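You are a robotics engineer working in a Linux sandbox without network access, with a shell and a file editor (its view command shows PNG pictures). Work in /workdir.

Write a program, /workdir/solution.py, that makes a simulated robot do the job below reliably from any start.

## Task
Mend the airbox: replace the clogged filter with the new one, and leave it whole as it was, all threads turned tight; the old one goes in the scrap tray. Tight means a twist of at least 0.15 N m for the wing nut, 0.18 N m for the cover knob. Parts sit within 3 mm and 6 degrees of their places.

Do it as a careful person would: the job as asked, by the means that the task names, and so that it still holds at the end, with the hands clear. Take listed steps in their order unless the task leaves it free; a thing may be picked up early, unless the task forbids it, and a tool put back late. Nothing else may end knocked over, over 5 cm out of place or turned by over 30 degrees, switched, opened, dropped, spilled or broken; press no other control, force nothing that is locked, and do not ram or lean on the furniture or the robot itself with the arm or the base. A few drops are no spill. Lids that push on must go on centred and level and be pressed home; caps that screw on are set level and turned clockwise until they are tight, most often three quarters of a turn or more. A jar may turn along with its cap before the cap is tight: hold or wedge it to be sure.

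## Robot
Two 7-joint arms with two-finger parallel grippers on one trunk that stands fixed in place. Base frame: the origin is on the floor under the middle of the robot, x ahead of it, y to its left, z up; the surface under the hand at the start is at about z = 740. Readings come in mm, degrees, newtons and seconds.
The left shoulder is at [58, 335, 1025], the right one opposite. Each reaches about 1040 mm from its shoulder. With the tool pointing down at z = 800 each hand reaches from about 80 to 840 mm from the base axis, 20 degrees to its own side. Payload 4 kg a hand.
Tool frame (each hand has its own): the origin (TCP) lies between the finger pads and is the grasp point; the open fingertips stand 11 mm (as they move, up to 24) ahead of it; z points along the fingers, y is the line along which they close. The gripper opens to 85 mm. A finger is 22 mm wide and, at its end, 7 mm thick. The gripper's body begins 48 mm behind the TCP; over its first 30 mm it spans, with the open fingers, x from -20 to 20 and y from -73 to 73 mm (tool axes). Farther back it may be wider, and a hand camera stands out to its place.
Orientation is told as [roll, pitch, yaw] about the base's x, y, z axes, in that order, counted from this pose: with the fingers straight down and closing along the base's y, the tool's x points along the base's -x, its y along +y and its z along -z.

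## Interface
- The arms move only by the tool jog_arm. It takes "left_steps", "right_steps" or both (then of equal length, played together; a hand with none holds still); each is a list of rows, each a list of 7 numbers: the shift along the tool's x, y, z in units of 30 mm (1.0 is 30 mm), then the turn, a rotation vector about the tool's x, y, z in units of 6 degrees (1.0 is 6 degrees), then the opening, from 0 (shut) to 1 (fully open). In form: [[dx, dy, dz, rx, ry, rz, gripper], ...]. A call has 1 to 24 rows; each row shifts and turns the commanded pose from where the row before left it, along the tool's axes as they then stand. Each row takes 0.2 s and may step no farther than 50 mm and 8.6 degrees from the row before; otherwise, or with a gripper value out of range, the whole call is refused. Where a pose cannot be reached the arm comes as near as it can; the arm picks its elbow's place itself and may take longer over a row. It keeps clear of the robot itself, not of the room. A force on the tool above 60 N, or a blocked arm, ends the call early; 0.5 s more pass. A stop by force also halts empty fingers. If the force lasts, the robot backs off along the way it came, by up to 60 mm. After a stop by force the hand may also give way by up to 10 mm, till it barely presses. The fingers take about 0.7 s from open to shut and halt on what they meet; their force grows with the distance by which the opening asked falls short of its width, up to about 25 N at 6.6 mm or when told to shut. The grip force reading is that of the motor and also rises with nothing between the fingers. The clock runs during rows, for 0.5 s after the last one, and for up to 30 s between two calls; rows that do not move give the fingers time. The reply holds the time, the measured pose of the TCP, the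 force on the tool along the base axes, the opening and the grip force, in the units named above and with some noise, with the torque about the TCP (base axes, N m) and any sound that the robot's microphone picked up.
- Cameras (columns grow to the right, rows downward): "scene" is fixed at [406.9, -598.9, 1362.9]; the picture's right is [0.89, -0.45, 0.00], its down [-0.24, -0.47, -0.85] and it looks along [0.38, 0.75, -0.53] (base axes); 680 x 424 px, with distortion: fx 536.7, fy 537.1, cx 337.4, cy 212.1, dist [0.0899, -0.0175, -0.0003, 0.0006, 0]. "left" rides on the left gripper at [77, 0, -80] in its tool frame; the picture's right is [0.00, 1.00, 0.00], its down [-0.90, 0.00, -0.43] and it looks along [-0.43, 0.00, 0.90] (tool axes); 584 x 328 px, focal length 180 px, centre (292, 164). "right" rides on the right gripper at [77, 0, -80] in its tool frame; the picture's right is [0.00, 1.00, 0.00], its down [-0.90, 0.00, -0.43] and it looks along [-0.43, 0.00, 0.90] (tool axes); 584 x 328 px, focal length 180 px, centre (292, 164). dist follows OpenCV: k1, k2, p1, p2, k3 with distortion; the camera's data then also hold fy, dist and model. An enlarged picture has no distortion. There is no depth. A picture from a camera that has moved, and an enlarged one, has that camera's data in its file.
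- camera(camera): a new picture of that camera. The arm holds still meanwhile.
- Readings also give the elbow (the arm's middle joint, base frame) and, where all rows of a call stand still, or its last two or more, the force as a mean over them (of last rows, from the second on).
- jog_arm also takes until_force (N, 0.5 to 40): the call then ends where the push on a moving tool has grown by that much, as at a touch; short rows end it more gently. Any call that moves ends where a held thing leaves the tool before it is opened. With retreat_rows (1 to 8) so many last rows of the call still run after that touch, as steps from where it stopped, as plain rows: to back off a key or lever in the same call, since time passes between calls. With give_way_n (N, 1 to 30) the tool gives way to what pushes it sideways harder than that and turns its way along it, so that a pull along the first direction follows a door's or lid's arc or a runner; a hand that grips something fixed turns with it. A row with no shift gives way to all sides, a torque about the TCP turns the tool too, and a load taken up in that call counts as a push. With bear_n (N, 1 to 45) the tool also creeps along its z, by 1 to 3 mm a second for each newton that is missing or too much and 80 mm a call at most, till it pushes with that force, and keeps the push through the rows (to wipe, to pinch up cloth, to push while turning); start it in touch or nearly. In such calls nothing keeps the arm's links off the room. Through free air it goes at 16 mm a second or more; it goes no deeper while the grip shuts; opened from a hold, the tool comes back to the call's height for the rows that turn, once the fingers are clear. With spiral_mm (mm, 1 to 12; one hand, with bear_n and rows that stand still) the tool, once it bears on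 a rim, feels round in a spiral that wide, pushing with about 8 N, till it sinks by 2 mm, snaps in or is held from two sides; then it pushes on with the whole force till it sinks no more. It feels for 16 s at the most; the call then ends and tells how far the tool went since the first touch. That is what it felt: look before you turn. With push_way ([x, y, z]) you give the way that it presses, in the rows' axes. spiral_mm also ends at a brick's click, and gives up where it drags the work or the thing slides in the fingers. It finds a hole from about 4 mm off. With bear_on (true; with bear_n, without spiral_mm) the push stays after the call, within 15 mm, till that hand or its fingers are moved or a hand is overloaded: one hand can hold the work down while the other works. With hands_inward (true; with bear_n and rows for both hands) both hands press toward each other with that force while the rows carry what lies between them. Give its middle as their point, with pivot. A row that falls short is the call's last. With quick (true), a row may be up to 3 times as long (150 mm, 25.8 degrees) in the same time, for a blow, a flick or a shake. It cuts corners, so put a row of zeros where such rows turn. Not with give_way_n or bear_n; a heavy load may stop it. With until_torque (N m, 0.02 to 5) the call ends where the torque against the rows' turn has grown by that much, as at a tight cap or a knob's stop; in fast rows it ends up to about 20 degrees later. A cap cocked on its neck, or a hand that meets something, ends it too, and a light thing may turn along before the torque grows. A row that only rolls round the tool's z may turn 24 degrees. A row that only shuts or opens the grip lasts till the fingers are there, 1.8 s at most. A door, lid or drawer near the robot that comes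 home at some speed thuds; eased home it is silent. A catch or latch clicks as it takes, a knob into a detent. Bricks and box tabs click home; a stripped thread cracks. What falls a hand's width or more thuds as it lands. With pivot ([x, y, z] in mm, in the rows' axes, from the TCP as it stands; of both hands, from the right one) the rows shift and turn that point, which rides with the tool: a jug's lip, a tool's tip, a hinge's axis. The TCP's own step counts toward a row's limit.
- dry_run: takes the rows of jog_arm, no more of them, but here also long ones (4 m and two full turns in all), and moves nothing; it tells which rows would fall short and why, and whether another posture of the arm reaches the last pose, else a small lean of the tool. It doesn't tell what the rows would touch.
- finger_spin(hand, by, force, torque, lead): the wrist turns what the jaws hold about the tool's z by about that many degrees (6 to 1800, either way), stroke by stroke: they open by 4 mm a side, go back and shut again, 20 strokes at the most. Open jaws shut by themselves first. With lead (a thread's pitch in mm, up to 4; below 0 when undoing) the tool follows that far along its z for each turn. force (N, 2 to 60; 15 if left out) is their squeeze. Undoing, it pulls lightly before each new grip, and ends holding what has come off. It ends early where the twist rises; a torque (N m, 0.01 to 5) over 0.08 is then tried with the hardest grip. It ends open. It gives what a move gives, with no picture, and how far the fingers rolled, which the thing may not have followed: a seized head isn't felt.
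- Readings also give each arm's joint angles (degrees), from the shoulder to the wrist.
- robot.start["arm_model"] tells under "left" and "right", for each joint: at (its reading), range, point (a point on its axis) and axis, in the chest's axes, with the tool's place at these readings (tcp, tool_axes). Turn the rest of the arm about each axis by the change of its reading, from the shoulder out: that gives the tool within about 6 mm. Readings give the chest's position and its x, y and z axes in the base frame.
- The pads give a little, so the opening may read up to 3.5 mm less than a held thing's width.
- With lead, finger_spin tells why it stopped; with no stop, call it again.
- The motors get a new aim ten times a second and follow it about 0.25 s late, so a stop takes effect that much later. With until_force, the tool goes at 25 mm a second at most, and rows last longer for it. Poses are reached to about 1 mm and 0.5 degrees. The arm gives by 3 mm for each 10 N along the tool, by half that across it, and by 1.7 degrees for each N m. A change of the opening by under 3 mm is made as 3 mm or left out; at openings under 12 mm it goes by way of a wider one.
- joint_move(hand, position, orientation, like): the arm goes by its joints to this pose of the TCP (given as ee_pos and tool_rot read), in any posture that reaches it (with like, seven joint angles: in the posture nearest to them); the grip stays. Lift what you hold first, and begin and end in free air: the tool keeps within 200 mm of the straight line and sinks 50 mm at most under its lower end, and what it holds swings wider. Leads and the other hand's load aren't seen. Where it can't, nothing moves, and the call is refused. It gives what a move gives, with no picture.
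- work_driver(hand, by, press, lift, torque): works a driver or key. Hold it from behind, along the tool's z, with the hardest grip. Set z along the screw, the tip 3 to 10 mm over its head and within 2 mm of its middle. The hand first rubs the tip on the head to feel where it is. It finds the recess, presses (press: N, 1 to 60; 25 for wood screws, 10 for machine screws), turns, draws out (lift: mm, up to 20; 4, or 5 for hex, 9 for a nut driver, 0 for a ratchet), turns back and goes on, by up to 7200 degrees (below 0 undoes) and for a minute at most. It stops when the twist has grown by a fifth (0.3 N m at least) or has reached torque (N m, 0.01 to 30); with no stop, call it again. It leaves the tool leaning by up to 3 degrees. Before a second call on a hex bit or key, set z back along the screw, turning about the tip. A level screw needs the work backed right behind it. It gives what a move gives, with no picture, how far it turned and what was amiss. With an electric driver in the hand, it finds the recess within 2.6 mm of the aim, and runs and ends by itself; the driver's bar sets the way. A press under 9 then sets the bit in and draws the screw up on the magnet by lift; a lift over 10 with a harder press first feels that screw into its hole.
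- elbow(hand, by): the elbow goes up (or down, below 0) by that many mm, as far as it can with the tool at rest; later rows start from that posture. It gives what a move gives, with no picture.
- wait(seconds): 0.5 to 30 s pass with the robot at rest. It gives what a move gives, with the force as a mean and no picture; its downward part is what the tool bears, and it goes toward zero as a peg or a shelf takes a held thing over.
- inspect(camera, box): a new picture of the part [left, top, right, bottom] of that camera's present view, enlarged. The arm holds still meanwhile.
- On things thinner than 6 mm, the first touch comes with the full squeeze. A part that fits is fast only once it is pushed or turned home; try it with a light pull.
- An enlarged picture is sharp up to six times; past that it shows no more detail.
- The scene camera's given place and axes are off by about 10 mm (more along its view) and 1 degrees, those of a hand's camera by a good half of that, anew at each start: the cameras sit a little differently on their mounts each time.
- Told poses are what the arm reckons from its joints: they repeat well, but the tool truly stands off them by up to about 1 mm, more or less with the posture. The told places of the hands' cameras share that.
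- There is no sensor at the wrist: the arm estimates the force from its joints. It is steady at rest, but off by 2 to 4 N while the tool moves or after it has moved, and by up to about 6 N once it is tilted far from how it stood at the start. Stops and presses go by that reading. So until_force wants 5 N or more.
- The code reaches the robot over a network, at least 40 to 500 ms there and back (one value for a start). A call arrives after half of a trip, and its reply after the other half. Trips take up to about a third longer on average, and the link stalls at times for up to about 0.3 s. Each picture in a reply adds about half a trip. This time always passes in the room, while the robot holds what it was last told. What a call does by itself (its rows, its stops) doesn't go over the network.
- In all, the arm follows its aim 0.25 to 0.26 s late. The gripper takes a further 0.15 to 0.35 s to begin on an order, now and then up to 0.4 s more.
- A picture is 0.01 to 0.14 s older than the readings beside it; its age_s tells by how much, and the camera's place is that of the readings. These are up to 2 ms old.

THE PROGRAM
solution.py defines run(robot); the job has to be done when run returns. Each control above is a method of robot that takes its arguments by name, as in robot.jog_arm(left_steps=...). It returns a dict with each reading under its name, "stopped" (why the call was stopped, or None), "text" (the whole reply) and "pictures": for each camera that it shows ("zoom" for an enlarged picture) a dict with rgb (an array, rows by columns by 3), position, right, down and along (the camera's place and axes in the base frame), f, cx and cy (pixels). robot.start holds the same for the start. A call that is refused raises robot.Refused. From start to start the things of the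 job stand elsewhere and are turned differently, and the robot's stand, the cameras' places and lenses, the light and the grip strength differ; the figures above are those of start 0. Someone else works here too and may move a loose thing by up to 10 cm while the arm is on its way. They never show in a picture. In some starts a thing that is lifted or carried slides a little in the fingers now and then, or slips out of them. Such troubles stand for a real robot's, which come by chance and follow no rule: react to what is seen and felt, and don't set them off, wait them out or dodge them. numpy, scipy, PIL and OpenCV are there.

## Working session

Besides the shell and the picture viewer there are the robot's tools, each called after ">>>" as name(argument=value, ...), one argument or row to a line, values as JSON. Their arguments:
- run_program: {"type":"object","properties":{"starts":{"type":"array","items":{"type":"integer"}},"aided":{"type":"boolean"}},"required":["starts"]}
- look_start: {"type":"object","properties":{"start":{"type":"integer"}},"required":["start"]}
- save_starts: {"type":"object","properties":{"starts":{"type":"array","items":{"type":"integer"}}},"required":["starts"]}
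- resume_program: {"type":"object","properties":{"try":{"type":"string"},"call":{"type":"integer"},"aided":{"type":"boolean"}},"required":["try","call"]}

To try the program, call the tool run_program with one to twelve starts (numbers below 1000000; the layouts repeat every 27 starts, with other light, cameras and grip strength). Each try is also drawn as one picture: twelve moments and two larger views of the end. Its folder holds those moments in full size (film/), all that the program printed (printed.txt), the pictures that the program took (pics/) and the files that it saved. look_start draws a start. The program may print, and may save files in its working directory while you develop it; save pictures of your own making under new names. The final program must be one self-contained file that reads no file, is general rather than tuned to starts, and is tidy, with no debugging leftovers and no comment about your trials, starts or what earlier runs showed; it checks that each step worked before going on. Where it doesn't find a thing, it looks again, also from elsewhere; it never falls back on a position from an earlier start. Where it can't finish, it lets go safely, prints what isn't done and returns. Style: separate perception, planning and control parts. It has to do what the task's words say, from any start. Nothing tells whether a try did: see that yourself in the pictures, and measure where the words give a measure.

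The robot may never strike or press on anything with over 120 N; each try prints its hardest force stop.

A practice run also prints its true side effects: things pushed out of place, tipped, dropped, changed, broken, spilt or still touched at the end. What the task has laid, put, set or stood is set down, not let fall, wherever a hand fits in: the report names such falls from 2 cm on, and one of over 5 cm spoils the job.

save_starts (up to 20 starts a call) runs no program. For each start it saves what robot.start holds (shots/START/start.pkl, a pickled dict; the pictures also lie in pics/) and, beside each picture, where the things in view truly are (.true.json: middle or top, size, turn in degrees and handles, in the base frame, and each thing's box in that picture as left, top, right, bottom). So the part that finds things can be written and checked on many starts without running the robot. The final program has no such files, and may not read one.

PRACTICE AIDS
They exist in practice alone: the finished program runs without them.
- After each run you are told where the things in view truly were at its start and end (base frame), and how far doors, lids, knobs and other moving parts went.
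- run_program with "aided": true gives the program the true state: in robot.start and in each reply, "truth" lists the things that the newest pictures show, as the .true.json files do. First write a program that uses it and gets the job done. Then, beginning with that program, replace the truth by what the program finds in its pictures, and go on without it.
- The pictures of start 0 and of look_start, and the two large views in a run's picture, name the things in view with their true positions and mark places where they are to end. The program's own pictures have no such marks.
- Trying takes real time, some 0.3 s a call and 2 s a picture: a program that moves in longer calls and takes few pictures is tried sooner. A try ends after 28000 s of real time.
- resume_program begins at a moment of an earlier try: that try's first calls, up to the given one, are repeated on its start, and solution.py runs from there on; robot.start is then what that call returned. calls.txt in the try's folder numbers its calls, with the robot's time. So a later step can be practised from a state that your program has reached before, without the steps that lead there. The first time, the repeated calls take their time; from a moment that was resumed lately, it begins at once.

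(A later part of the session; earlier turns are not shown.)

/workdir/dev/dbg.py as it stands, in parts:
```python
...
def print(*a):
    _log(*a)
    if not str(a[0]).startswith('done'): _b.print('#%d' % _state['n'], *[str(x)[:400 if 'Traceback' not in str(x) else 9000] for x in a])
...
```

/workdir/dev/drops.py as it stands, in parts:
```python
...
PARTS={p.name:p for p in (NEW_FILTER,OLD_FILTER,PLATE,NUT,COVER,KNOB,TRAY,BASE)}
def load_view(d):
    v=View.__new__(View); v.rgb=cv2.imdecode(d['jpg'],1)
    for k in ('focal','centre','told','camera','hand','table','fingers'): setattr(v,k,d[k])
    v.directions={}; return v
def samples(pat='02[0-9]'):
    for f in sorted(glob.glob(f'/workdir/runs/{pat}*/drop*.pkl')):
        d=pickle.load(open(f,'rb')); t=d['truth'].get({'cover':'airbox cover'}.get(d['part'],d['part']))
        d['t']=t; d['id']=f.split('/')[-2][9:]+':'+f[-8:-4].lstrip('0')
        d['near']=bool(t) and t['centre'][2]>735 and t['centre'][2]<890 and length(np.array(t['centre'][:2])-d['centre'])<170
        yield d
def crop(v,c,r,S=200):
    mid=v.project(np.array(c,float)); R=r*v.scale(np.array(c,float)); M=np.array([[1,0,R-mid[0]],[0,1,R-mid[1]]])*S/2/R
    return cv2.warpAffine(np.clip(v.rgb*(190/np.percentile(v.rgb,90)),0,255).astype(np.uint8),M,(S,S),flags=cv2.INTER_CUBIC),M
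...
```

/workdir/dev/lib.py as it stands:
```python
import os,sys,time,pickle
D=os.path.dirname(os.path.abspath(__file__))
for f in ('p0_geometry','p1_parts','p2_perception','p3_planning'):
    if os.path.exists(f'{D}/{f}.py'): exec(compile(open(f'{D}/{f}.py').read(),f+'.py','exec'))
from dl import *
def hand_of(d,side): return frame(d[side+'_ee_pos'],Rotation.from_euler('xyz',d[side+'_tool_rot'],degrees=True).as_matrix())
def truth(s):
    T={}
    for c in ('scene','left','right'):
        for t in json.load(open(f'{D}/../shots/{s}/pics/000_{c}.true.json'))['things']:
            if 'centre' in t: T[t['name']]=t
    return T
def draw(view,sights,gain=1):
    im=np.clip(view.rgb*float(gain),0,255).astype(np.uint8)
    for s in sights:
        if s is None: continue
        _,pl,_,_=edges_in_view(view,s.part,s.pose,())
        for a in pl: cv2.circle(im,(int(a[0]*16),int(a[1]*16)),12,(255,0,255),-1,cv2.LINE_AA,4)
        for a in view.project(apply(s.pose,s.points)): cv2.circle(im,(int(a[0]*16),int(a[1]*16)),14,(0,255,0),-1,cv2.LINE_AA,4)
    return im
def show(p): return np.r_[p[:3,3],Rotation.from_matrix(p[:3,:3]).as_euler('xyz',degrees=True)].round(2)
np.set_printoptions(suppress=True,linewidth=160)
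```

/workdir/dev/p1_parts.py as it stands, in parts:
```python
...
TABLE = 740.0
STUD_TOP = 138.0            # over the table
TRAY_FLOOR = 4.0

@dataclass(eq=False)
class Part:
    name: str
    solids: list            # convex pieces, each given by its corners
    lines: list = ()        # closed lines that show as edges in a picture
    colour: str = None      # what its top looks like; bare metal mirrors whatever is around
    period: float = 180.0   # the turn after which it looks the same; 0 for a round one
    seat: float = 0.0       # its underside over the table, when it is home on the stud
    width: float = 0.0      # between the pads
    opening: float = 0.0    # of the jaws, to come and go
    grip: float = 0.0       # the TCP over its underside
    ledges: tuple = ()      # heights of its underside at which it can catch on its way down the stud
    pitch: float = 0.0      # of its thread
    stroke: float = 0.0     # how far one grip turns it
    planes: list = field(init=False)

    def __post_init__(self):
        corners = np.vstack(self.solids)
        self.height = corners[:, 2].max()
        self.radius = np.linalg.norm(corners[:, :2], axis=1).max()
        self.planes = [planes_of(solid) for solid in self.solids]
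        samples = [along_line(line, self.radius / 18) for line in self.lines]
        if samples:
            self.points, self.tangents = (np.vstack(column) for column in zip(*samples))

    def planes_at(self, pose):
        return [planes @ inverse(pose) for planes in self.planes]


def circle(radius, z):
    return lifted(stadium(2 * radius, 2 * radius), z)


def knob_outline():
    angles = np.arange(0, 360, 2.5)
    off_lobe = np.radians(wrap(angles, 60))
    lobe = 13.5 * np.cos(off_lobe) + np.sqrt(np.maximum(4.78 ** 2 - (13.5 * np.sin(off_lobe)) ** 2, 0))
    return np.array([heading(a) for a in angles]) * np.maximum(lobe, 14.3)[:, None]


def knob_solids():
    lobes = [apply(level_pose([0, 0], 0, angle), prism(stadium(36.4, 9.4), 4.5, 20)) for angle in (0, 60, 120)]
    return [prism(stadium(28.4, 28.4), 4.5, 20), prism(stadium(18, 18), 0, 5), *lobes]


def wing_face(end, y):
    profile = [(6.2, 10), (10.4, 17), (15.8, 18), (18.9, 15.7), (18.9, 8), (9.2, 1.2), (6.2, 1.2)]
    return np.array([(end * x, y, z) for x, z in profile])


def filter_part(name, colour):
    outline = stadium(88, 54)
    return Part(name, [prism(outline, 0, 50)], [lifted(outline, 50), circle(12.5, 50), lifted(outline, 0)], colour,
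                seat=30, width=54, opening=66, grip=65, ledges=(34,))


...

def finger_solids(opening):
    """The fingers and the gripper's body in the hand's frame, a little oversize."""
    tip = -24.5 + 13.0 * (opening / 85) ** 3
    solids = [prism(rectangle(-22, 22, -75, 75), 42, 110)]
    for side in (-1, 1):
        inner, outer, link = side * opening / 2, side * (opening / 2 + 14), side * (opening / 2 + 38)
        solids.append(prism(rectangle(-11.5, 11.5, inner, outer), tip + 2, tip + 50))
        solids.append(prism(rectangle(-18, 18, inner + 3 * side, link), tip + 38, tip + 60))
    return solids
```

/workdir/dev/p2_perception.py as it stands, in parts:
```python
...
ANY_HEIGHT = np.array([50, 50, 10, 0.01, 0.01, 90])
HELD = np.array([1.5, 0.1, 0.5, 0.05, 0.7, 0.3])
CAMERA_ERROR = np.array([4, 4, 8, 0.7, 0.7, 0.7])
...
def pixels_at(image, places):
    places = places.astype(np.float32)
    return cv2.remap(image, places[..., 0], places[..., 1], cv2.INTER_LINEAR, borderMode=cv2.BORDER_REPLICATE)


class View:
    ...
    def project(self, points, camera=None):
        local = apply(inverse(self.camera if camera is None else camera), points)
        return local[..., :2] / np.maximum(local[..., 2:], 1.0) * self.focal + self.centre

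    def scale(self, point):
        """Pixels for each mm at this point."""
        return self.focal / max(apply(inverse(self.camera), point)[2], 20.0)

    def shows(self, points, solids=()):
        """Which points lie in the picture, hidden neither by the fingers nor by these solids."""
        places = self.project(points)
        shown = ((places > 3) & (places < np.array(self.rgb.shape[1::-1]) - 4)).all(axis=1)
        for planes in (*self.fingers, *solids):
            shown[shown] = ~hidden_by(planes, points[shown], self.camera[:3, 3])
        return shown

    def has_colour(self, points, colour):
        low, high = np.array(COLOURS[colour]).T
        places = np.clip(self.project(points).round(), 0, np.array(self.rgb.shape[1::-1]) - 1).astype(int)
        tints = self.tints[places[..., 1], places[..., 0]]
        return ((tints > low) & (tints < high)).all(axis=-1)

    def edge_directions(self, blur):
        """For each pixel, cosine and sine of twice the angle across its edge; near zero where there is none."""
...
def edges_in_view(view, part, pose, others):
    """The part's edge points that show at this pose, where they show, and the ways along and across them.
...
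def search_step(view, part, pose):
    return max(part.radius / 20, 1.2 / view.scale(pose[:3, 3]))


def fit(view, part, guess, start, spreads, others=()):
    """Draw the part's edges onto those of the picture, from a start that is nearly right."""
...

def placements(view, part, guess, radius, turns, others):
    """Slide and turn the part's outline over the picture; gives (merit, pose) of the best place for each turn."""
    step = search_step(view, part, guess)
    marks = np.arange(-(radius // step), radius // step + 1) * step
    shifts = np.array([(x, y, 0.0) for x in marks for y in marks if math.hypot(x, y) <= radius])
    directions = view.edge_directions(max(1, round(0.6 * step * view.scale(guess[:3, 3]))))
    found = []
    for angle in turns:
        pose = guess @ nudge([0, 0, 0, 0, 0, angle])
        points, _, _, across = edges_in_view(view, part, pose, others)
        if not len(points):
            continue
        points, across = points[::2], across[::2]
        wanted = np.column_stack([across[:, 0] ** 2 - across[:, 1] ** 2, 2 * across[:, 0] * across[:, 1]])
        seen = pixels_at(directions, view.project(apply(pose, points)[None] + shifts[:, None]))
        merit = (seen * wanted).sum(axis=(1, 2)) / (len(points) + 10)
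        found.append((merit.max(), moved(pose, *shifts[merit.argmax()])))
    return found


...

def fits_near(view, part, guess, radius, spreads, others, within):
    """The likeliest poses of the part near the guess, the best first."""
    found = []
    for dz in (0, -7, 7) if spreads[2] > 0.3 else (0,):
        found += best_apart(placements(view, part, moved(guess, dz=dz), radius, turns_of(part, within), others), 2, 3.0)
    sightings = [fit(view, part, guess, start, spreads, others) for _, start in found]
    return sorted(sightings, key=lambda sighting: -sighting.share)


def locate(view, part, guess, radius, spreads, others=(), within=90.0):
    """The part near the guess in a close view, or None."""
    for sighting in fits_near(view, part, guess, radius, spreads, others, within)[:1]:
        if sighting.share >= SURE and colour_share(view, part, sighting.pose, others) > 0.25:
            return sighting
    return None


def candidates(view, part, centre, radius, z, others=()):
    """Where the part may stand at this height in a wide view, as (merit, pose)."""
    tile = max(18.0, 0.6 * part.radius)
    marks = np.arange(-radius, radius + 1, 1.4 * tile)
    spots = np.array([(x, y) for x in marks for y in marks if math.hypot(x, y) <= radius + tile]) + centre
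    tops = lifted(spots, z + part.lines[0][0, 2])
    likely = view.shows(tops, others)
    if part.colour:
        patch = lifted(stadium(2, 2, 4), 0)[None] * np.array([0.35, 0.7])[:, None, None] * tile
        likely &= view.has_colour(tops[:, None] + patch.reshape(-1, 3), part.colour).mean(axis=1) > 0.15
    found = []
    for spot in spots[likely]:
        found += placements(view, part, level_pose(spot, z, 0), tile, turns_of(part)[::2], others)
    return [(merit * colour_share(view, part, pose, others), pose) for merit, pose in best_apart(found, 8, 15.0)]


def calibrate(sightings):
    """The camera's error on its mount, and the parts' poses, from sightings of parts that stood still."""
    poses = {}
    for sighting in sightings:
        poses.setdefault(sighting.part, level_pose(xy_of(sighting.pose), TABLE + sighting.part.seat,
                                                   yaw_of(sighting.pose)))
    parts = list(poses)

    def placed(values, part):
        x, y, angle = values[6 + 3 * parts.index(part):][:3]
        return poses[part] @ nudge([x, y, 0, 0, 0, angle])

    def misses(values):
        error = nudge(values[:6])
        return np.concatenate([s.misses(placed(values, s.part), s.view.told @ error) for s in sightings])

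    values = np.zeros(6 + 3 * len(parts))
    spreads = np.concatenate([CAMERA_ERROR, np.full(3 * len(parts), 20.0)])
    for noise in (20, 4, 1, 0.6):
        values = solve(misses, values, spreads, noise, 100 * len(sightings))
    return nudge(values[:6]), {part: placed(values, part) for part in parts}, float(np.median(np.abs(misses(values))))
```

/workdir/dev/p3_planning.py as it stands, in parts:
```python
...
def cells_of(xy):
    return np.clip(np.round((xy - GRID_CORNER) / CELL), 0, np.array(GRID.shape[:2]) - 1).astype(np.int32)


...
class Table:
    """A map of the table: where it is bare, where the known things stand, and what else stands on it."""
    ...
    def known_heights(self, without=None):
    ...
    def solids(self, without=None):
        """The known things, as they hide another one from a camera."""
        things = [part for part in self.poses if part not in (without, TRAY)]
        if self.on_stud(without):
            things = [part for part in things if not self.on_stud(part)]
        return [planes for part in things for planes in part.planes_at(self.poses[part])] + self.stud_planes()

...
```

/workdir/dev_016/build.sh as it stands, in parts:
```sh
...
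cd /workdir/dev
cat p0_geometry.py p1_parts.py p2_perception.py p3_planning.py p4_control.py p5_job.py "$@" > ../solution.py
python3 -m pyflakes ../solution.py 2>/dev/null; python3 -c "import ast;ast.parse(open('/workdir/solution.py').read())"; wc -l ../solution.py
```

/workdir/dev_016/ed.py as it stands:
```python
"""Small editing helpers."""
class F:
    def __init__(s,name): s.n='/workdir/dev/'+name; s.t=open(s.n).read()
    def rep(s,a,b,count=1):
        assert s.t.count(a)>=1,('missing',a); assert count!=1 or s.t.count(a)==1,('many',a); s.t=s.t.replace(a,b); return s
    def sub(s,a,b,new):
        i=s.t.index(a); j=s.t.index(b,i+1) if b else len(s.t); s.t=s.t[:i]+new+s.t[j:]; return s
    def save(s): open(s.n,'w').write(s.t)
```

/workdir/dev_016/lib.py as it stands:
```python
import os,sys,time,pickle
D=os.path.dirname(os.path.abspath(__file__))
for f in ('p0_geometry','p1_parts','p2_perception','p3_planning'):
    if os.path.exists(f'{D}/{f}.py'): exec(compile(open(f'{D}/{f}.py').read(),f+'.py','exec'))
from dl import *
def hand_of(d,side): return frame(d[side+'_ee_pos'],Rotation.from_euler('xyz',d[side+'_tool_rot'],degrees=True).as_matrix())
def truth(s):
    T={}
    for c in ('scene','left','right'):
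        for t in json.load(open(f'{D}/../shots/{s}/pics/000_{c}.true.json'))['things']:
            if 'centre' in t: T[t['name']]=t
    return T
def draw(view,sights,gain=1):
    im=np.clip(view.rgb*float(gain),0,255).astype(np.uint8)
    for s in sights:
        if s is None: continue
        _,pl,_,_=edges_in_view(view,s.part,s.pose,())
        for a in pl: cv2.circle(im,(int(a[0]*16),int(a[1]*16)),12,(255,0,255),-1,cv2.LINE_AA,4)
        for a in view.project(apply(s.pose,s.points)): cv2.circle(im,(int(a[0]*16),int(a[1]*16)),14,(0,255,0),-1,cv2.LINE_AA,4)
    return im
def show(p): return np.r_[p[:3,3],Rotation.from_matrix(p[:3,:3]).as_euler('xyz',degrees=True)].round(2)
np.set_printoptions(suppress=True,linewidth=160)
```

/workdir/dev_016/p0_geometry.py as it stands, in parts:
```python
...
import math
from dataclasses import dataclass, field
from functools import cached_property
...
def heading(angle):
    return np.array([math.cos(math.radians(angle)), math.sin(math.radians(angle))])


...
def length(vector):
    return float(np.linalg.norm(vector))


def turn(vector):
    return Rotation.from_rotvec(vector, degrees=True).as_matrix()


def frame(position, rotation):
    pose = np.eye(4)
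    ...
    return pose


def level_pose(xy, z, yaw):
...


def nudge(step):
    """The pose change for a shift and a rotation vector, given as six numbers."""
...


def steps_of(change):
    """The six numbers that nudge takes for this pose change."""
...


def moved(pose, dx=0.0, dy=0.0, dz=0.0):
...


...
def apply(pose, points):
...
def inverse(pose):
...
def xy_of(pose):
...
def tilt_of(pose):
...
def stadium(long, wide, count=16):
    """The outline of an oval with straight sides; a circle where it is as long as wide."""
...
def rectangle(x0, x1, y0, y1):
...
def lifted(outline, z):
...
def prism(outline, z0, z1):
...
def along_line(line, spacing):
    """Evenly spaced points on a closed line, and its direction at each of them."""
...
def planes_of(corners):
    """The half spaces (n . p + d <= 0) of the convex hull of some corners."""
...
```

```bash
cd /workdir/dev && cp -r ../dev ../dev_020 2>/dev/null; cat exp_joint.py; python3 -c "
from drops import *
for d in samples():
    t=d['t']
    print(d['id'],d['part'][:9],t and (np.round(np.array(t['centre'][:2])-d['centre']).tolist(),t['foot_top_z'][0],t['tilt']), 'stud %d'%length(np.array(t['centre'][:2])-xy_of(d['poses']['airbox'])) if t else '')
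"; grep -h -m3 -i "dry\|fall short" ../runs/019*/log.txt ../runs/018_start38/log.txt ../runs/019*/printed.txt 2>/dev/null | cut -c1-400 | head
```

```text
def _exp(job):
    for arm in job.arms:
        print('before', arm.reading('joint angles'), arm.reading('ee_pos'), arm.roll)
        try: arm.unwind()
        except Exception as e: print('refused', e)
        print('after', arm.reading('joint angles'), arm.reading('ee_pos'), arm.roll, arm.readings['t'])
    job.park(job.arms[1])
    arm = job.arms[0]
    for xy in ([500, 100], [620, -60]):
      xy = np.array(xy, float); out = bearing(xy - arm.reach.shoulder[:2])
      arm.move(level_pose(xy, TABLE + 300, arm.reach.yaw_for(xy, 0)))
      for az in (180, 120, 90, 45):
        res = []
        for roll in (-120, -60, 0, 60, 120):
            g = level_pose(xy, TABLE + 60, arm.reach.yaw_for(xy, roll)); d = heading(out + az)
            g = frame(g[:3, 3], turn([-d[1] * 58, d[0] * 58, 0]) @ g[:3, :3])
            row = [*map(float, steps_of(inverse(arm.aim) @ g) * TO_TOOL), 1.0]
            rep = arm.robot.dry_run(left_steps=[row])
            res.append(rep['text'][:330] if len(res) == 0 or az == 45 and roll == 0 else rep['text'][:90])
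        _log(xy, az, round(length(apply(g, [0, 0, WRIST]) - arm.reach.shoulder)), res, list(rep))
Job.run = _exp
1:111 cover kno ([-22.0, -128.0], 0.0, 90) stud 125
1:143 cover ([292.0, -55.0], 740.0, 90) stud 280
1:242 wing nut ([196.0, -66.0], 735.0, 130) stud 239
1:278 sealing p ([-1537.0, 863.0], 0.0, 90) stud 1803
1:310 clogged f ([1.0, -28.0], 740.0, 0) stud 114
1:342 clogged f ([-8.0, -40.0], 739.0, 5) stud 120
13:101 cover kno ([79.0, 3.0], 733.0, 90) stud 157
13:134 cover ([4.0, -299.0], 729.0, 145) stud 345
13:232 wing nut ([-146.0, 54.0], 740.0, 0) stud 239
13:264 wing nut ([-20.0, -33.0], 734.0, 90) stud 92
13:300 sealing p ([-3.0, 11.0], 896.0, 9) stud 49
13:336 clogged f ([22.0, -33.0], 740.0, 0) stud 100
13:372 clogged f ([4.0, -3.0], 740.0, 0) stud 123
13:406 clogged f ([38.0, 66.0], 740.0, 90) stud 127
14:102 cover kno ([112.0, -118.0], 740.0, 107) stud 221
14:134 cover ([30.0, 10.0], 740.0, 90) stud 156
14:225 wing nut ([-51.0, 39.0], 735.0, 130) stud 136
14:258 sealing p ([14.0, 1.0], 890.0, 18) stud 48
14:301 clogged f ([3.0, 6.0], 737.0, 22) stud 123
14:341 new filte ([9.0, -9.0], 738.0, 8) stud 110
15:116 cover kno ([187.0, -1192.0], -7.0, 90) stud 1252
15:148 cover ([-314.0, -312.0], 0.0, 180) stud 498
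15:246 wing nut ([-20.0, 137.0], 735.0, 130) stud 136
15:278 sealing p ([-10.0, 14.0], 740.0, 10) stud 71
15:311 clogged f ([30.0, -51.0], 739.0, 4) stud 120
16:115 cover kno ([15.0, -109.0], 740.0, 0) stud 135
16:149 cover kno ([245.0, -424.0], 740.0, 0) stud 544
16:179 cover ([-12.0, -28.0], 770.0, 0) stud 1
2:102 cover kno ([30.0, 190.0], 744.0, 125) stud 179
2:134 cover ([192.0, 221.0], 733.0, 145) stud 224
2:233 wing nut ([-173.0, -312.0], -6.0, 90) stud 379
2:265 sealing p ([-35.0, -1328.0], -7.0, 90) stud 1315
2:299 clogged f ([7.0, 27.0], 740.0, 0) stud 102
2:333 clogged f ([9.0, 23.0], 739.0, 5) stud 86
2:366 new filte ([20.0, 8.0], 739.0, 5) stud 93
27:103 cover kno ([-101.0, -50.0], 740.0, 0) stud 142
27:139 cover kno ([-13.0, -135.0], 740.0, 0) stud 102
27:172 cover kno ([-426.0, -122.0], 140.0, 0) stud 503
27:206 cover ([-699.0, 483.0], 0.0, 90) stud 950
27:302 wing nut ([49.0, -17.0], 746.0, 0) stud 69
27:334 sealing p ([-105.0, 45.0], 740.0, 0) stud 157
27:369 sealing p ([318.0, 578.0], 740.0, 0) stud 698
27:412 sealing p ([41.0, 9.0], 740.0, 0) stud 712
27:447 clogged f ([-19.0, -12.0], 770.0, 0) stud 1
32:103 cover kno ([-120.0, -40.0], 740.0, 90) stud 160
32:136 cover ([20.0, 299.0], 740.0, 180) stud 392
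32:234 wing nut ([72.0, 21.0], 734.0, 90) stud 131
32:267 sealing p ([-78.0, 97.0], 733.0, 90) stud 96
32:301 clogged f ([-26.0, -2.0], 739.0, 5) stud 110
32:334 new filte ([-14.0, -49.0], 736.0, 90) stud 105
33:102 cover kno ([139.0, 20.0], 740.0, 0) stud 170
33:135 cover kno ([-28.0, -26.0], 740.0, 0) stud 124
33:169 cover kno ([-72.0, -823.0], -7.0, 90) stud 844
33:203 cover ([63.0, -369.0], 740.0, 90) stud 536
33:303 wing nut ([-30.0, 28.0], 735.0, 130) stud 100
33:336 sealing p ([6.0, 12.0], 892.0, 30) stud 43
33:378 clogged f ([-47.0, -10.0], 740.0, 90) stud 118
33:412 new filte ([46.0, -27.0], 740.0, 0) stud 255
33:443 new filte ([44.0, -36.0], 740.0, 0) stud 151
33:475 new filte ([19.0, -15.0], 740.0, 0) stud 136
38:104 cover kno ([-429.0, -53.0], 46.0, 0) stud 477
[500. 100.] 45 714 ['every row is in reach', 'every row is in reach', 'every row is in reach', 'every row is in reach', 'left hand would fall short: row 1 (row 1: joint 6 at its end (1 is at the shoulder); short'] ['stopped', 'text', 'left hand would fall short', 'pictures']
[620. -60.] 90 738 ['every row is in reach', 'every row is in reach', 'every row is in reach', 'every row is in reach', 'left hand would fall short: row 1 (row 1: joint 4 at its end (1 is at the shoulder); short'] ['stopped', 'text', 'left hand would fall short', 'pictures']
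[620. -60.] 45 894 ['left hand would fall short: row 1 (row 1: joint 4 at its end (1 is at the shoulder); short by 119.0 mm and 63.0 degrees; no clear posture reaches the last pose from here)', 'left hand would fall short: row 1 (row 1: joint 4 at its end (1 is at the shoulder); short', 'left hand would fall short: row 1 (row 1: joint 4 at its end (1 is at the shoulder); short by 206.0 mm and 55.0
```

```bash
cd /workdir/dev && python3 drops.py
```

```text
out of view 1:143 cover
out of view 13:134 cover
out of view 2:134 cover
out of view 33:203 cover
```

View /tmp/a.png

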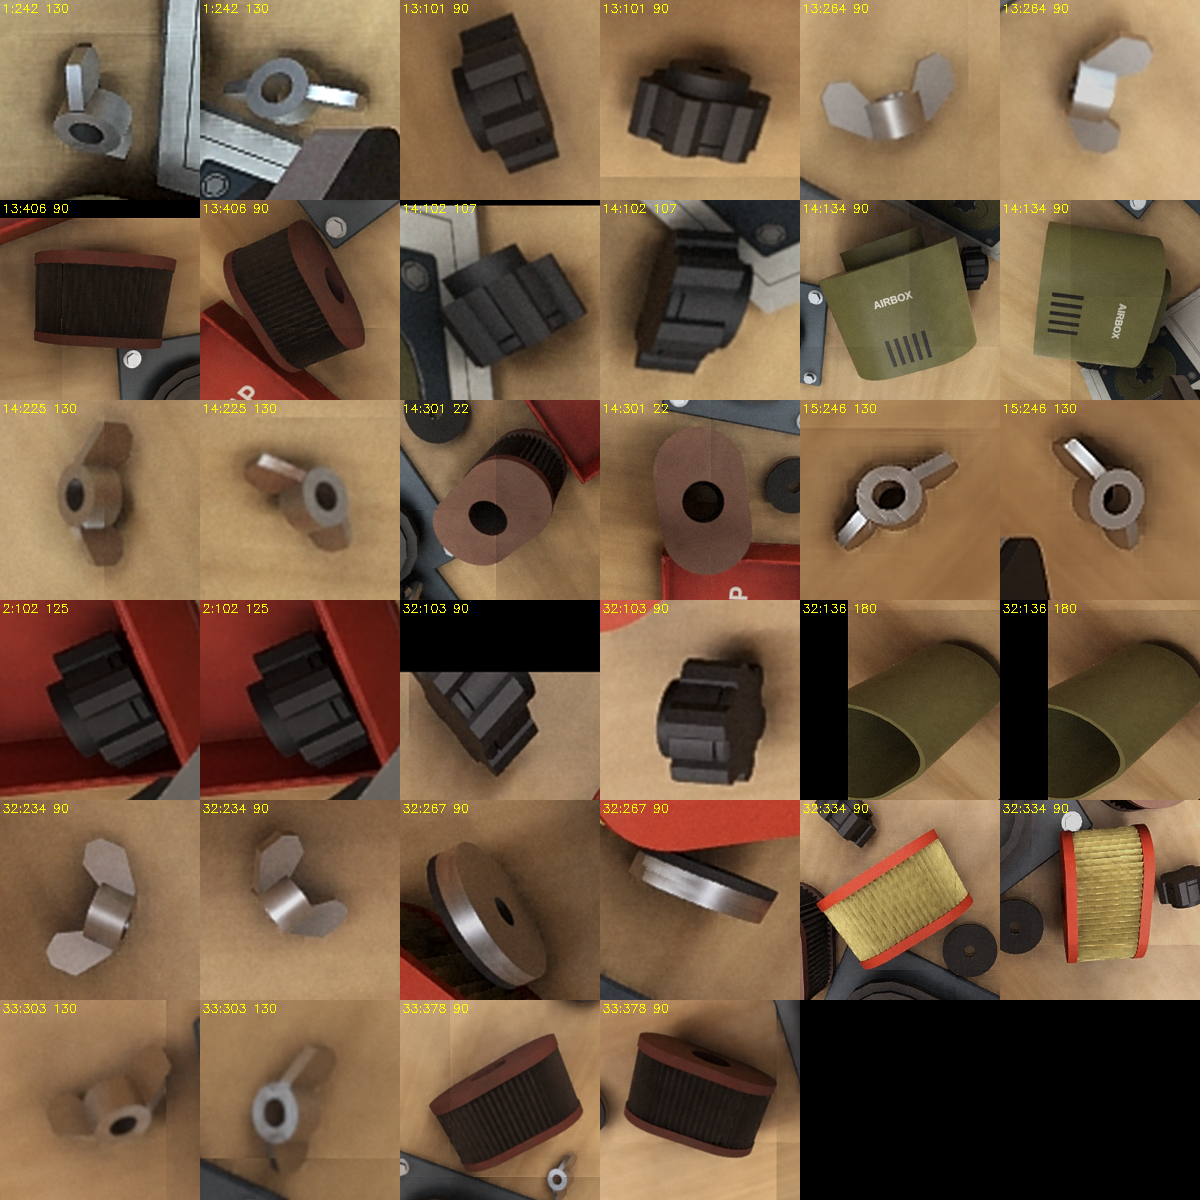

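```bash
cd /workdir/dev && cat > /tmp/e.py <<'EOF'
from ed import F
f=F('p1_parts.py')
f.sub('@dataclass(eq=False)\nclass Part','def circle','''@dataclass(eq=False)
class Part:
    name: str
    solids: list            # convex pieces, each given by its corners
    lines: list = ()        # closed lines that show as edges in a picture, the rim of its top first
    colour: str = None      # what it looks like; bare metal mirrors whatever is around
    period: float = 180.0   # the turn after which it looks the same; 0 for a round one
    rests: tuple = (0,)     # the tilts about its length at which it can lie on a level
    seat: float = 0.0       # its underside over the table, when it is home on the stud
    width: float = 0.0      # between the pads
    opening: float = 0.0    # of the jaws, to come and go
    grip: float = 0.0       # the TCP over its underside
    pinches: list = ()      # ways to hold it however it lies: the point between the pads, and the span to one of them
    ledges: tuple = ()      # heights of its underside at which it can catch on its way down the stud
    pitch: float = 0.0      # of its thread
    stroke: float = 0.0     # how far one grip turns it

    def __post_init__(self):
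        self.corners = np.vstack(self.solids)
        self.height = self.corners[:, 2].max()
        self.radius = np.linalg.norm(self.corners[:, :2], axis=1).max()
        self.middle = np.array([0, 0, self.height / 2])
        self.planes = [planes_of(solid) for solid in self.solids]
        samples = [along_line(line, self.radius / 18) for line in self.lines]
        if samples:
            self.points, self.tangents = (np.vstack(column) for column in zip(*samples))

    def planes_at(self, pose):
        return [planes @ inverse(pose) for planes in self.planes]

    def place_at(self, pose):
        """Where its middle is, seen from above."""
        return apply(pose, self.middle)[:2]

    def foot_at(self, pose):
        return apply(pose, self.corners)[:, 2].min()

    def laid(self, rotation, xy, z):
        """Its pose when it is turned like this, with its middle over a place and its lowest point at z."""
        pose = frame([0, 0, 0], rotation)
        return moved(pose, *(xy - self.place_at(pose)), z - self.foot_at(pose))


''')
f.sub('def knob_solids','def wing_face','''def knob_solids():
    lobes = [apply(level_pose([0, 0], 0, angle), prism(stadium(36.4, 9.4), 4.5, 20)) for angle in (0, 60, 120)]
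    return [prism(stadium(28.4, 28.4), 4.5, 20), prism(stadium(22, 22), 0, 5), *lobes]


''')
f.sub('def filter_part','def finger_solids','''def across(z, width, angles):
    """Pinches across a part's axis."""
    return [([0, 0, z], [*(heading(angle) * width / 2), 0]) for angle in angles]


def filter_part(name, colour):
    outline = stadium(88, 54)
    lines = [lifted(outline, z) for z in (50, 44, 6, 0)] + [circle(12.5, z) for z in (50, 0)]
    return Part(name, [prism(outline, 0, 50)], lines, colour, rests=(0, 90), seat=30, width=54, opening=66, grip=65,
                pinches=across(46, 54, [90]) + [([0, y, 25], [0, 0, 25]) for y in (-21, 21)], ledges=(34,))


def tray_solids():
    walls = [rectangle(x, x + 3, -65, 65) for x in (-80, 77)] + [rectangle(-80, 80, y, y + 3) for y in (-65, 62)]
    return [prism(rectangle(-80, 80, -65, 65), 0, TRAY_FLOOR), *(prism(wall, 0, 30) for wall in walls)]


NEW_FILTER = filter_part('new filter', 'red')
OLD_FILTER = filter_part('clogged filter', None)
PLATE = Part('sealing plate', [prism(stadium(42, 42), 0, 10)],
             [circle(radius, z) for radius in (21, 4.5) for z in (10, 0)], period=0, rests=(0, 90),
             seat=80, width=42, opening=60, grip=25, pinches=across(5, 42, range(0, 180, 15)), ledges=(STUD_TOP, 101))
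NUT = Part('wing nut', [prism(stadium(16.7, 16.7), 0, 10)]
           + [np.vstack([wing_face(end, -1.75), wing_face(end, 1.75)]) for end in (-1, 1)],
           [circle(radius, z) for radius in (8.3, 4.2) for z in (10, 0)]
           + [wing_face(end, y) for end in (-1, 1) for y in (-1.75, 1.75)], rests=(0, 90, 130),
           seat=90, width=17, opening=50, grip=26, pinches=across(5, 17, [90]) + across(12, 38, [0]),
           ledges=(STUD_TOP, 101), pitch=1.25, stroke=180)
COVER = Part('cover', [prism(stadium(112, 78), 0, 84), prism(stadium(66, 38), 80, 98)],
             [lifted(stadium(112, 78), 84), lifted(stadium(66, 38), 98), lifted(stadium(112, 78), 0)], 'olive',
             rests=(0, 90, 145, 180), seat=30, width=38, opening=56, grip=108,
             pinches=across(92, 38, [90]) + across(92, 66, [0]) + across(8, 78, [90]), ledges=(54, 34))
KNOB = Part('cover knob', knob_solids(), [lifted(knob_outline(), z) for z in (20, 4.5)] + [circle(11, 0)], 'black',
            period=60, rests=(0, 90, 180), seat=128, width=33, opening=52, grip=26,
            pinches=across(12, 33, (30, 90, 150)) + across(12, 36.4, (0, 60, 120)),
            ledges=(STUD_TOP,), pitch=1.0, stroke=240)
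TRAY = Part('scrap tray', tray_solids(), [lifted(rectangle(-80, 80, -65, 65), z) for z in (30, 0)], 'red')
BASE = Part('airbox', [prism(rectangle(-74, 74, -54, 54), 0, 10), prism(stadium(114, 82), 0, 34),
                       prism(rectangle(-40, 40, 50, 134), 0, 92), prism(stadium(8.5, 8.5), 0, STUD_TOP)])
STACK = (KNOB, COVER, NUT, PLATE)


''')
f.save()
f=F('p0_geometry.py'); f.rep('from dataclasses import dataclass, field','from dataclasses import dataclass').save()
f=F('p2_perception.py')
f.rep('''HELD = np''','''LOOSE = np.array([10, 10, 10, 15, 15, 15])
HELD = np''')
f.sub('def placements','def fits_near','''def placements(view, part, poses, radius, others, stride=1):
    """Slide the part's outline over the picture from each of these poses; gives (merit, pose) of each best place."""
    step = stride * search_step(view, part, poses[0])
    marks = np.arange(-(radius // step), radius // step + 1) * step
    shifts = np.array([(x, y, 0.0) for x in marks for y in marks if math.hypot(x, y) <= radius])
    directions = view.edge_directions(max(1, round(0.6 * step * view.scale(poses[0][:3, 3]))))
    found = []
    for pose in poses:
        points, _, _, across = edges_in_view(view, part, pose, others)
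        if not len(points):
            continue
        points, across = points[::2], across[::2]
        wanted = np.column_stack([across[:, 0] ** 2 - across[:, 1] ** 2, 2 * across[:, 0] * across[:, 1]])
        seen = pixels_at(directions, view.project(apply(pose, points)[None] + shifts[:, None]))
        merit = (seen * wanted).sum(axis=(1, 2)) / (len(points) + 10)
        found.append((merit.max(), moved(pose, *shifts[merit.argmax()])))
    return found


def best_apart(found, count, apart):
    """The best few of some (merit, pose), no two of them within this distance and 15 degrees."""
    kept = []
    for merit, pose in sorted(found, key=lambda item: -item[0]):
        changes = [steps_of(inverse(other) @ pose) for _, other in kept]
        if all(length(change[:3]) > apart or (apart < 10 and length(change[3:]) > 15) for change in changes):
            kept.append((merit, pose))
        if len(kept) == count:
            break
    return kept


def colour_share(view, part, pose, others=()):
    """How much of the part, near the rims of its top and its underside, has the part's colour."""
    if part.colour is None:
        return 1.0
    rim = along_line(part.lines[0], 4)[0]
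    points = apply(pose, np.vstack([rim * share for share in ([0.8, 0.8, 1], [1, 1, 0.94], [0.8, 0.8, 0])]))
    shown = view.shows(points, [*part.planes_at(pose), *others])
    return float(view.has_colour(points[shown], part.colour).mean()) if shown.any() else 0.0


''')
f.sub('def fits_near','def locate','''def fits_near(view, part, guess, radius, spreads, others, within):
    """The likeliest poses of the part near the guess, the best first."""
    within = min(within, part.period / 2)
    found = []
    for dz in (0, -7, 7) if spreads[2] > 0.3 else (0,):
        poses = [moved(guess, dz=dz) @ nudge([0, 0, 0, 0, 0, angle]) for angle in np.arange(-within, within + 0.1, 6.0)]
        found += best_apart(placements(view, part, poses, radius, others), 2, 3.0)
    sightings = [fit(view, part, guess, start, spreads, others) for _, start in found]
    return sorted(sightings, key=lambda sighting: -sighting.share)


''')
f.sub('def candidates','def calibrate','''def attitudes(part, tilts):
    """The ways in which the part can lie at these tilts, 12 degrees apart."""
    return [turn([0, 0, yaw]) @ turn([tilt, 0, 0])
            for tilt in tilts for yaw in np.arange(0, 360 if tilt % 180 else part.period or 1, 12)]


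def likely_spots(view, part, spots, others):
    """Those spots near which something with sharp edges, and of the part's colour, shows."""
    patch = np.vstack([circle(share * part.radius, part.height / 2)[::2] for share in (0.3, 0.6, 0.9, 1.2)])
    spots = spots[view.shows(spots + part.middle * 2, others)]
    if not len(spots):
        return spots
    points = spots[:, None] + patch
    likely = np.linalg.norm(pixels_at(view.edge_directions(1), view.project(points)), axis=2).max(axis=1) > 0.5
    if part.colour:
        likely &= view.has_colour(points, part.colour).mean(axis=1) > 0.08
    return spots[likely]


def candidates(view, part, spots, tilts, others):
    """How the part may lie near any of these spots, each a point on a level, as (merit, pose)."""
    found, rotations = [], attitudes(part, tilts)
    for spot in likely_spots(view, part, spots, others):
        poses = [part.laid(rotation, spot[:2], spot[2]) for rotation in rotations]
        found += best_apart(placements(view, part, poses, part.radius / 2 + 10, others, 2), 3, 3.0)
    return [(merit * min(1.0, 2 * colour_share(view, part, pose, others)), pose)
            for merit, pose in best_apart(found, 30, 3.0)]


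def rocked(view, part, pose, others):
    """Tip and turn a candidate in small steps for as long as it fits the picture better."""
    turns = [np.zeros(3), *(8 * np.eye(3)), *(-8 * np.eye(3))]
    best = (-1.0, pose)
    for _ in range(6):
        place, foot = part.place_at(best[1]), part.foot_at(best[1])
        poses = [part.laid(turn(vector) @ best[1][:3, :3], place, foot) for vector in turns]
        better = max([best, *placements(view, part, poses, part.radius / 5, others)], key=lambda item: item[0])
        if better[0] < best[0] + 0.003:
            break
        best = better
    return best[1]


''')
f.save()
EOF
python3 /tmp/e.py && cat > t4.py <<'EOF'
from drops import *
def tbl(d):
    T=Table(); T.poses={PARTS[k]:v for k,v in d['poses'].items() if k!=d['part']}; return T
def spots_of(T,part,centre,radius):
    sp=1.4*(part.radius/2+10); m=np.arange(-(radius//sp),radius//sp+1)*sp
    xy=np.array([(x,y) for x in m for y in m if math.hypot(x,y)<=radius])+centre
    c=cells_of(xy); H=ndimage.grey_opening(T.known_heights(),3)
    return np.column_stack([xy,TABLE+H[c[:,0],c[:,1]]])
if __name__=='__main__':
  for d in samples():
    t=d['t']
    if not d['near'] or (len(sys.argv)>1 and sys.argv[1] not in d['part']): continue
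    part=PARTS[d['part']]; T=tbl(d); c=np.array(t['centre'],float)
    if length(c[:2]-T.poses[BASE][:2,3])<5: continue
    oth=T.solids(part); out=[]
    for v in map(load_view,d['views']):
        t0=time.time(); F=candidates(v,part,spots_of(T,part,d['centre'],180),part.rests,oth); t1=time.time()-t0
        F=best_apart(F,8,3.0); S=[]
        for m,p in F:
            p=rocked(v,part,p,oth); s=fit(v,part,p,p,LOOSE,oth); S.append((s.share*(colour_share(v,part,s.pose,oth)>.25),m,s.pose))
        good=lambda p:length(part.place_at(p)-c[:2])<10 and min(abs(tilt_of(p)-t['tilt']),abs(180-tilt_of(p)-t['tilt']) if part in(PLATE,OLD_FILTER,NEW_FILTER) else 99)<15
        G=[(s,m,i) for i,(s,m,p) in enumerate(S) if good(p)]; B=[(s,m,length(part.place_at(p)-c[:2])) for s,m,p in S if not good(p)]
        out.append('%s %s|%s %.0f+%.0fs'%('V' if v.shows(c[None],oth)[0] else 'h','%.2f m%.2f #%d'%max(G) if G else '-------------','%.2f m%.2f d%3d'%max(B) if B else '-',t1,time.time()-t0-t1))
    print('%-7s%-6s%3d '%(d['id'],d['part'][-6:],t['tilt']),'  '.join(out),flush=True)
EOF
(python3 t4.py nut > /tmp/o1.txt; python3 t4.py knob >> /tmp/o1.txt) & (OMP_NUM_THREADS=1 python3 t4.py plate > /tmp/o2.txt;  OMP_NUM_THREADS=1 timeout 400 python3 t4.py filter >> /tmp/o2.txt) & timeout 560 sleep 540; cat /tmp/o1.txt /tmp/o2.txt
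```

```text
Traceback (most recent call last):
  File "/tmp/e.py", line 1, in <module>
    from ed import F
ModuleNotFoundError: No module named 'ed'
python3.13: can't open file '/workdir/dev/t4.py': [Errno 2] No such file or directory
python3.13: can't open file '/workdir/dev/t4.py': [Errno 2] No such file or directory
python3.13: can't open file '/workdir/dev/t4.py': [Errno 2] No such file or directory
python3.13: can't open file '/workdir/dev/t4.py': [Errno 2] No such file or directory
```

```bash
cd /workdir/dev && PYTHONPATH=. python3 /tmp/e.py; cat > t4.py <<'EOF'
from drops import *
def tbl(d):
    T=Table(); T.poses={PARTS[k]:v for k,v in d['poses'].items() if k!=d['part']}; return T
def spots_of(T,part,centre,radius):
    sp=1.4*(part.radius/2+10); m=np.arange(-(radius//sp),radius//sp+1)*sp
    xy=np.array([(x,y) for x in m for y in m if math.hypot(x,y)<=radius])+centre
    c=cells_of(xy); H=ndimage.grey_opening(T.known_heights(),3)
    return np.column_stack([xy,TABLE+H[c[:,0],c[:,1]]])
if __name__=='__main__':
  for d in samples():
    t=d['t']
    if not d['near'] or (len(sys.argv)>1 and not any(a in d['part'] or a==d['id'] for a in sys.argv[1:])): continue
    part=PARTS[d['part']]; T=tbl(d); c=np.array(t['centre'],float)
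    if length(c[:2]-T.poses[BASE][:2,3])<5: continue
    oth=T.solids(part); out=[]
    for v in map(load_view,d['views']):
        t0=time.time(); F=candidates(v,part,spots_of(T,part,d['centre'],180),part.rests,oth); t1=time.time()-t0
        F=best_apart(F,8,3.0); S=[]
        for m,p in F:
            p=rocked(v,part,p,oth); s=fit(v,part,p,p,LOOSE,oth); S.append((s.share*(colour_share(v,part,s.pose,oth)>.25),m,s.pose))
        good=lambda p:length(part.place_at(p)-c[:2])<10 and min(abs(tilt_of(p)-t['tilt']),abs(180-tilt_of(p)-t['tilt']) if part in(PLATE,OLD_FILTER,NEW_FILTER) else 99)<15
        G=[(s,m,i) for i,(s,m,p) in enumerate(S) if good(p)]; B=[(s,m,length(part.place_at(p)-c[:2])) for s,m,p in S if not good(p)]
        out.append('%s %s|%s %.0f+%.0fs'%('V' if v.shows(c[None],oth)[0] else 'h','%.2f m%.2f #%d'%max(G) if G else '-------------','%.2f m%.2f d%3d'%max(B) if B else '-',t1,time.time()-t0-t1))
    print('%-7s%-6s%3d '%(d['id'],d['part'][-6:],t['tilt']),'  '.join(out),flush=True)
EOF
export OMP_NUM_THREADS=1 OPENBLAS_NUM_THREADS=1; (timeout 500 python3 t4.py nut knob > /tmp/o1.txt 2>&1) & (timeout 500 python3 t4.py plate filter 14:134 > /tmp/o2.txt 2>&1) & wait; cat /tmp/o1.txt /tmp/o2.txt
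```

```text
13:101 r knob 90  V -------------|0.77 m0.56 d113 2+0s  V -------------|0.59 m0.32 d111 3+0s  V -------------|0.77 m0.67 d107 3+0s
13:232 ng nut  0  V 0.71 m0.48 #5|0.53 m0.48 d 49 11+0s  V -------------|0.64 m0.52 d220 11+0s  V 0.61 m0.46 #7|0.55 m0.48 d208 11+0s
13:264 ng nut 90  V -------------|0.38 m0.53 d 93 16+0s  V 0.73 m0.53 #2|0.57 m0.55 d 51 11+0s  V -------------|0.54 m0.44 d 61 12+0s
14:102 r knob107  V -------------|0.78 m0.64 d146 2+0s  V -------------|0.85 m0.53 d258 4+1s  V -------------|0.68 m0.47 d225 3+0s
14:225 ng nut130  V 0.76 m0.59 #0|0.56 m0.58 d119 15+0s  V 0.84 m0.57 #1|0.71 m0.49 d161 15+0s  V 0.83 m0.50 #5|0.47 m0.54 d125 17+0s
15:246 ng nut130  V 0.87 m0.50 #5|0.50 m0.51 d113 15+0s  h -------------|0.60 m0.52 d102 14+0s  V 0.89 m0.48 #4|0.62 m0.51 d  7 12+0s
16:115 r knob  0  V 0.84 m0.52 #2|0.72 m0.55 d114 2+1s  V 0.72 m0.59 #2|0.78 m0.58 d255 3+0s  V 0.82 m0.55 #0|0.57 m0.44 d  1 2+0s
27:103 r knob  0  V 0.83 m0.64 #0|0.62 m0.40 d173 1+0s  V 0.82 m0.58 #2|0.78 m0.77 d115 3+0s  V 0.84 m0.51 #2|0.88 m0.53 d 93 2+0s
27:139 r knob  0  V 0.83 m0.36 #1|0.55 m0.36 d  3 1+1s  V 0.73 m0.65 #0|0.87 m0.63 d 74 3+1s  V 0.84 m0.63 #0|0.75 m0.38 d104 2+1s
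27:302 ng nut  0  V -------------|0.57 m0.57 d 39 13+1s  V 0.59 m0.52 #4|0.39 m0.52 d 57 15+0s  V -------------|0.57 m0.50 d 78 18+0s
32:103 r knob 90  V 0.76 m0.55 #1|0.76 m0.43 d149 3+1s  V 0.72 m0.39 #6|0.73 m0.47 d228 3+1s  V -------------|0.77 m0.57 d127 4+1s
32:234 ng nut 90  V -------------|0.61 m0.51 d 61 20+0s  V -------------|0.67 m0.52 d110 22+0s  V -------------|0.51 m0.47 d131 22+1s
33:102 r knob  0  h -------------|0.69 m0.61 d106 3+1s  V -------------|0.78 m0.69 d 15 2+0s  V -------------|1.00 m0.67 d200 4+0s
33:135 r knob  0  V 0.80 m0.62 #4|1.00 m0.63 d 82 3+0s  V 0.79 m0.61 #5|1.00 m0.80 d 80 4+0s  V 0.59 m0.66 #0|0.66 m0.47 d135 3+1s
33:303 ng nut130  V -------------|0.48 m0.52 d 46 14+0s  V -------------|0.54 m0.49 d 56 12+0s  V 0.74 m0.46 #5|0.68 m0.45 d 68 12+0s
1:310  filter  0  V 0.91 m0.72 #0|0.87 m0.53 d171 5+1s  V 0.87 m0.72 #0|0.74 m0.52 d188 4+1s  V 0.91 m0.74 #1|0.60 m0.58 d 69 4+1s
1:342  filter  5  V 0.88 m0.74 #0|0.56 m0.47 d104 4+1s  V 0.92 m0.52 #2|0.73 m0.49 d116 4+1s  V 0.93 m0.57 #2|0.63 m0.50 d 87 4+1s
13:336 filter  0  V 0.98 m0.61 #0|0.87 m0.47 d 82 4+1s  V 0.89 m0.72 #1|0.57 m0.57 d127 4+1s  V 0.83 m0.73 #0|0.72 m0.48 d200 4+1s
13:372 filter  0  V 0.95 m0.49 #5|0.83 m0.57 d106 5+1s  V 0.91 m0.74 #0|0.74 m0.52 d163 4+1s  V 0.98 m0.40 #7|0.59 m0.46 d150 4+1s
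13:406 filter 90  V 0.91 m0.63 #1|0.79 m0.56 d121 5+1s  V 0.93 m0.62 #1|0.74 m0.50 d213 4+1s  V 0.93 m0.66 #0|0.70 m0.54 d 14 4+1s
14:134 cover  90  V 0.86 m0.45 #1|0.67 m0.39 d 15 2+1s  V 0.93 m0.61 #0|0.71 m0.49 d 14 2+1s  V 0.93 m0.50 #0|0.69 m0.41 d 14 2+1s
14:301 filter 22  V 0.47 m0.51 #0|0.70 m0.44 d102 5+1s  V -------------|0.78 m0.44 d120 4+1s  V -------------|0.77 m0.43 d147 4+1s
14:341 filter  8  V 0.89 m0.72 #0|0.75 m0.52 d176 2+1s  V 0.87 m0.53 #2|0.53 m0.44 d135 2+1s  V 0.88 m0.38 #7|0.66 m0.50 d148 2+1s
15:278  plate 10  V 0.95 m0.78 #0|0.71 m0.64 d 92 4+0s  V 0.92 m0.82 #0|0.77 m0.60 d100 5+0s  V 1.00 m0.86 #0|0.72 m0.62 d 77 4+0s
15:311 filter  4  V 1.00 m0.71 #0|0.63 m0.44 d102 4+1s  V 0.93 m0.69 #0|0.63 m0.38 d121 5+1s  V 0.87 m0.79 #0|0.75 m0.47 d105 4+1s
2:299  filter  0  V 0.89 m0.61 #1|0.86 m0.50 d153 5+1s  V 1.00 m0.67 #0|0.71 m0.54 d 81 5+1s  V 0.90 m0.71 #0|0.90 m0.50 d152 5+1s
2:333  filter  5  V 0.94 m0.73 #0|0.90 m0.42 d155 5+1s  V 0.96 m0.62 #0|0.76 m0.45 d115 4+1s  V 0.98 m0.56 #3|0.64 m0.54 d142 4+1s
2:366  filter  5  V 0.82 m0.69 #0|0.34 m0.30 d 32 1+1s  V 0.94 m0.74 #0|0.35 m0.36 d 22 1+1s  V 0.94 m0.68 #2|0.49 m0.37 d 30 1+1s
27:334  plate  0  V 0.88 m0.82 #0|0.90 m0.70 d198 5+0s  V 0.86 m0.85 #0|0.90 m0.70 d238 5+1s  V 0.97 m0.79 #0|0.83 m0.56 d118 6+0s
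27:412  plate  0  V 0.93 m0.82 #0|0.73 m0.63 d 69 6+0s  V 0.95 m0.77 #0|0.82 m0.64 d123 5+0s  V 0.80 m0.70 #0|0.80 m0.68 d 68 5+0s
32:267  plate 90  V -------------|0.83 m0.64 d139 6+0s  V -------------|0.85 m0.58 d138 5+0s  V -------------|0.81 m0.54 d 40 5+1s
32:301 filter  5  V 0.92 m0.77 #0|0.59 m0.47 d 89 5+1s  V 0.82 m0.50 #3|0.47 m0.51 d 25 5+1s  V 0.99 m0.59 #1|0.68 m0.55 d236 4+1s
32:334 filter 90  V 0.91 m0.55 #2|0.57 m0.35 d196 1+1s  V 0.95 m0.62 #3|0.54 m0.38 d180 2+1s  V 0.93 m0.55 #0|0.81 m0.50 d 11 2+1s
33:378 filter 90  V 0.90 m0.52 #7|0.71 m0.63 d146 4+1s  V 0.98 m0.63 #0|0.70 m0.48 d105 5+1s  V 0.90 m0.59 #0|0.64 m0.50 d 88 4+1s
33:412 filter  0  V 1.00 m0.82 #0|0.45 m0.47 d  2 1+1s  V 0.86 m0.75 #1|0.46 m0.24 d 22 1+1s  V 0.97 m0.57 #2|0.51 m0.27 d  9 1+1s
33:443 filter  0  V 0.99 m0.79 #0|0.55 m0.39 d176 1+1s  V 0.78 m0.59 #2|0.42 m0.36 d 20 2+1s  V 0.96 m0.79 #0|0.55 m0.42 d 15 1+1s
33:475 filter  0  V 0.92 m0.78 #0|0.39 m0.39 d160 2+1s  V 0.88 m0.82 #0|- 2+1s  V 0.93 m0.40 #4|0.42 m0.32 d 22 1+1s
```

```bash
cd /workdir/dev && cat > t5.py <<'EOF'
from t4 import *
ims=[]
want={a.split('/')[0]:int(a.split('/')[1]) for a in sys.argv[1:]}
for d in samples():
    if d['id'] not in want: continue
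    t=d['t']; part=PARTS[d['part']]; T=tbl(d); c=np.array(t['centre'],float); oth=T.solids(part)
    v=load_view(d['views'][want[d['id']]])
    F=best_apart(candidates(v,part,spots_of(T,part,d['centre'],180),part.rests,oth),4,15.0)
    F+=best_apart(candidates(v,part,np.array([[c[0],c[1],max(t['foot_top_z'][0],740)]]),part.rests,oth),2,3.0)
    row=[]
    for m,p in F:
        p2=rocked(v,part,p,oth); s=fit(v,part,p2,p2,LOOSE,oth)
        im,M=crop(v,apply(s.pose,part.middle),1.6*part.radius)
        _,pl,_,_=edges_in_view(v,part,s.pose,oth)
        for q in pl@M[:,:2].T+M[:,2]: cv2.circle(im,(int(q[0]*16),int(q[1]*16)),12,(0,255,0),-1,cv2.LINE_AA,4)
        cv2.putText(im,'%s m%.2f s%.2f t%d'%(d['id'],m,s.share,tilt_of(s.pose)),(2,12),0,.4,(255,255,0)); row.append(im)
    ims.append(np.hstack((row+[row[0]*0]*6)[:6]))
Image.fromarray(np.vstack(ims)).save('/tmp/a.png')
EOF
export OMP_NUM_THREADS=1 OPENBLAS_NUM_THREADS=1; python3 t5.py 13:101/0 14:102/1 32:234/1 32:267/0 14:301/1 33:102/2
```

```text
(no output)
```

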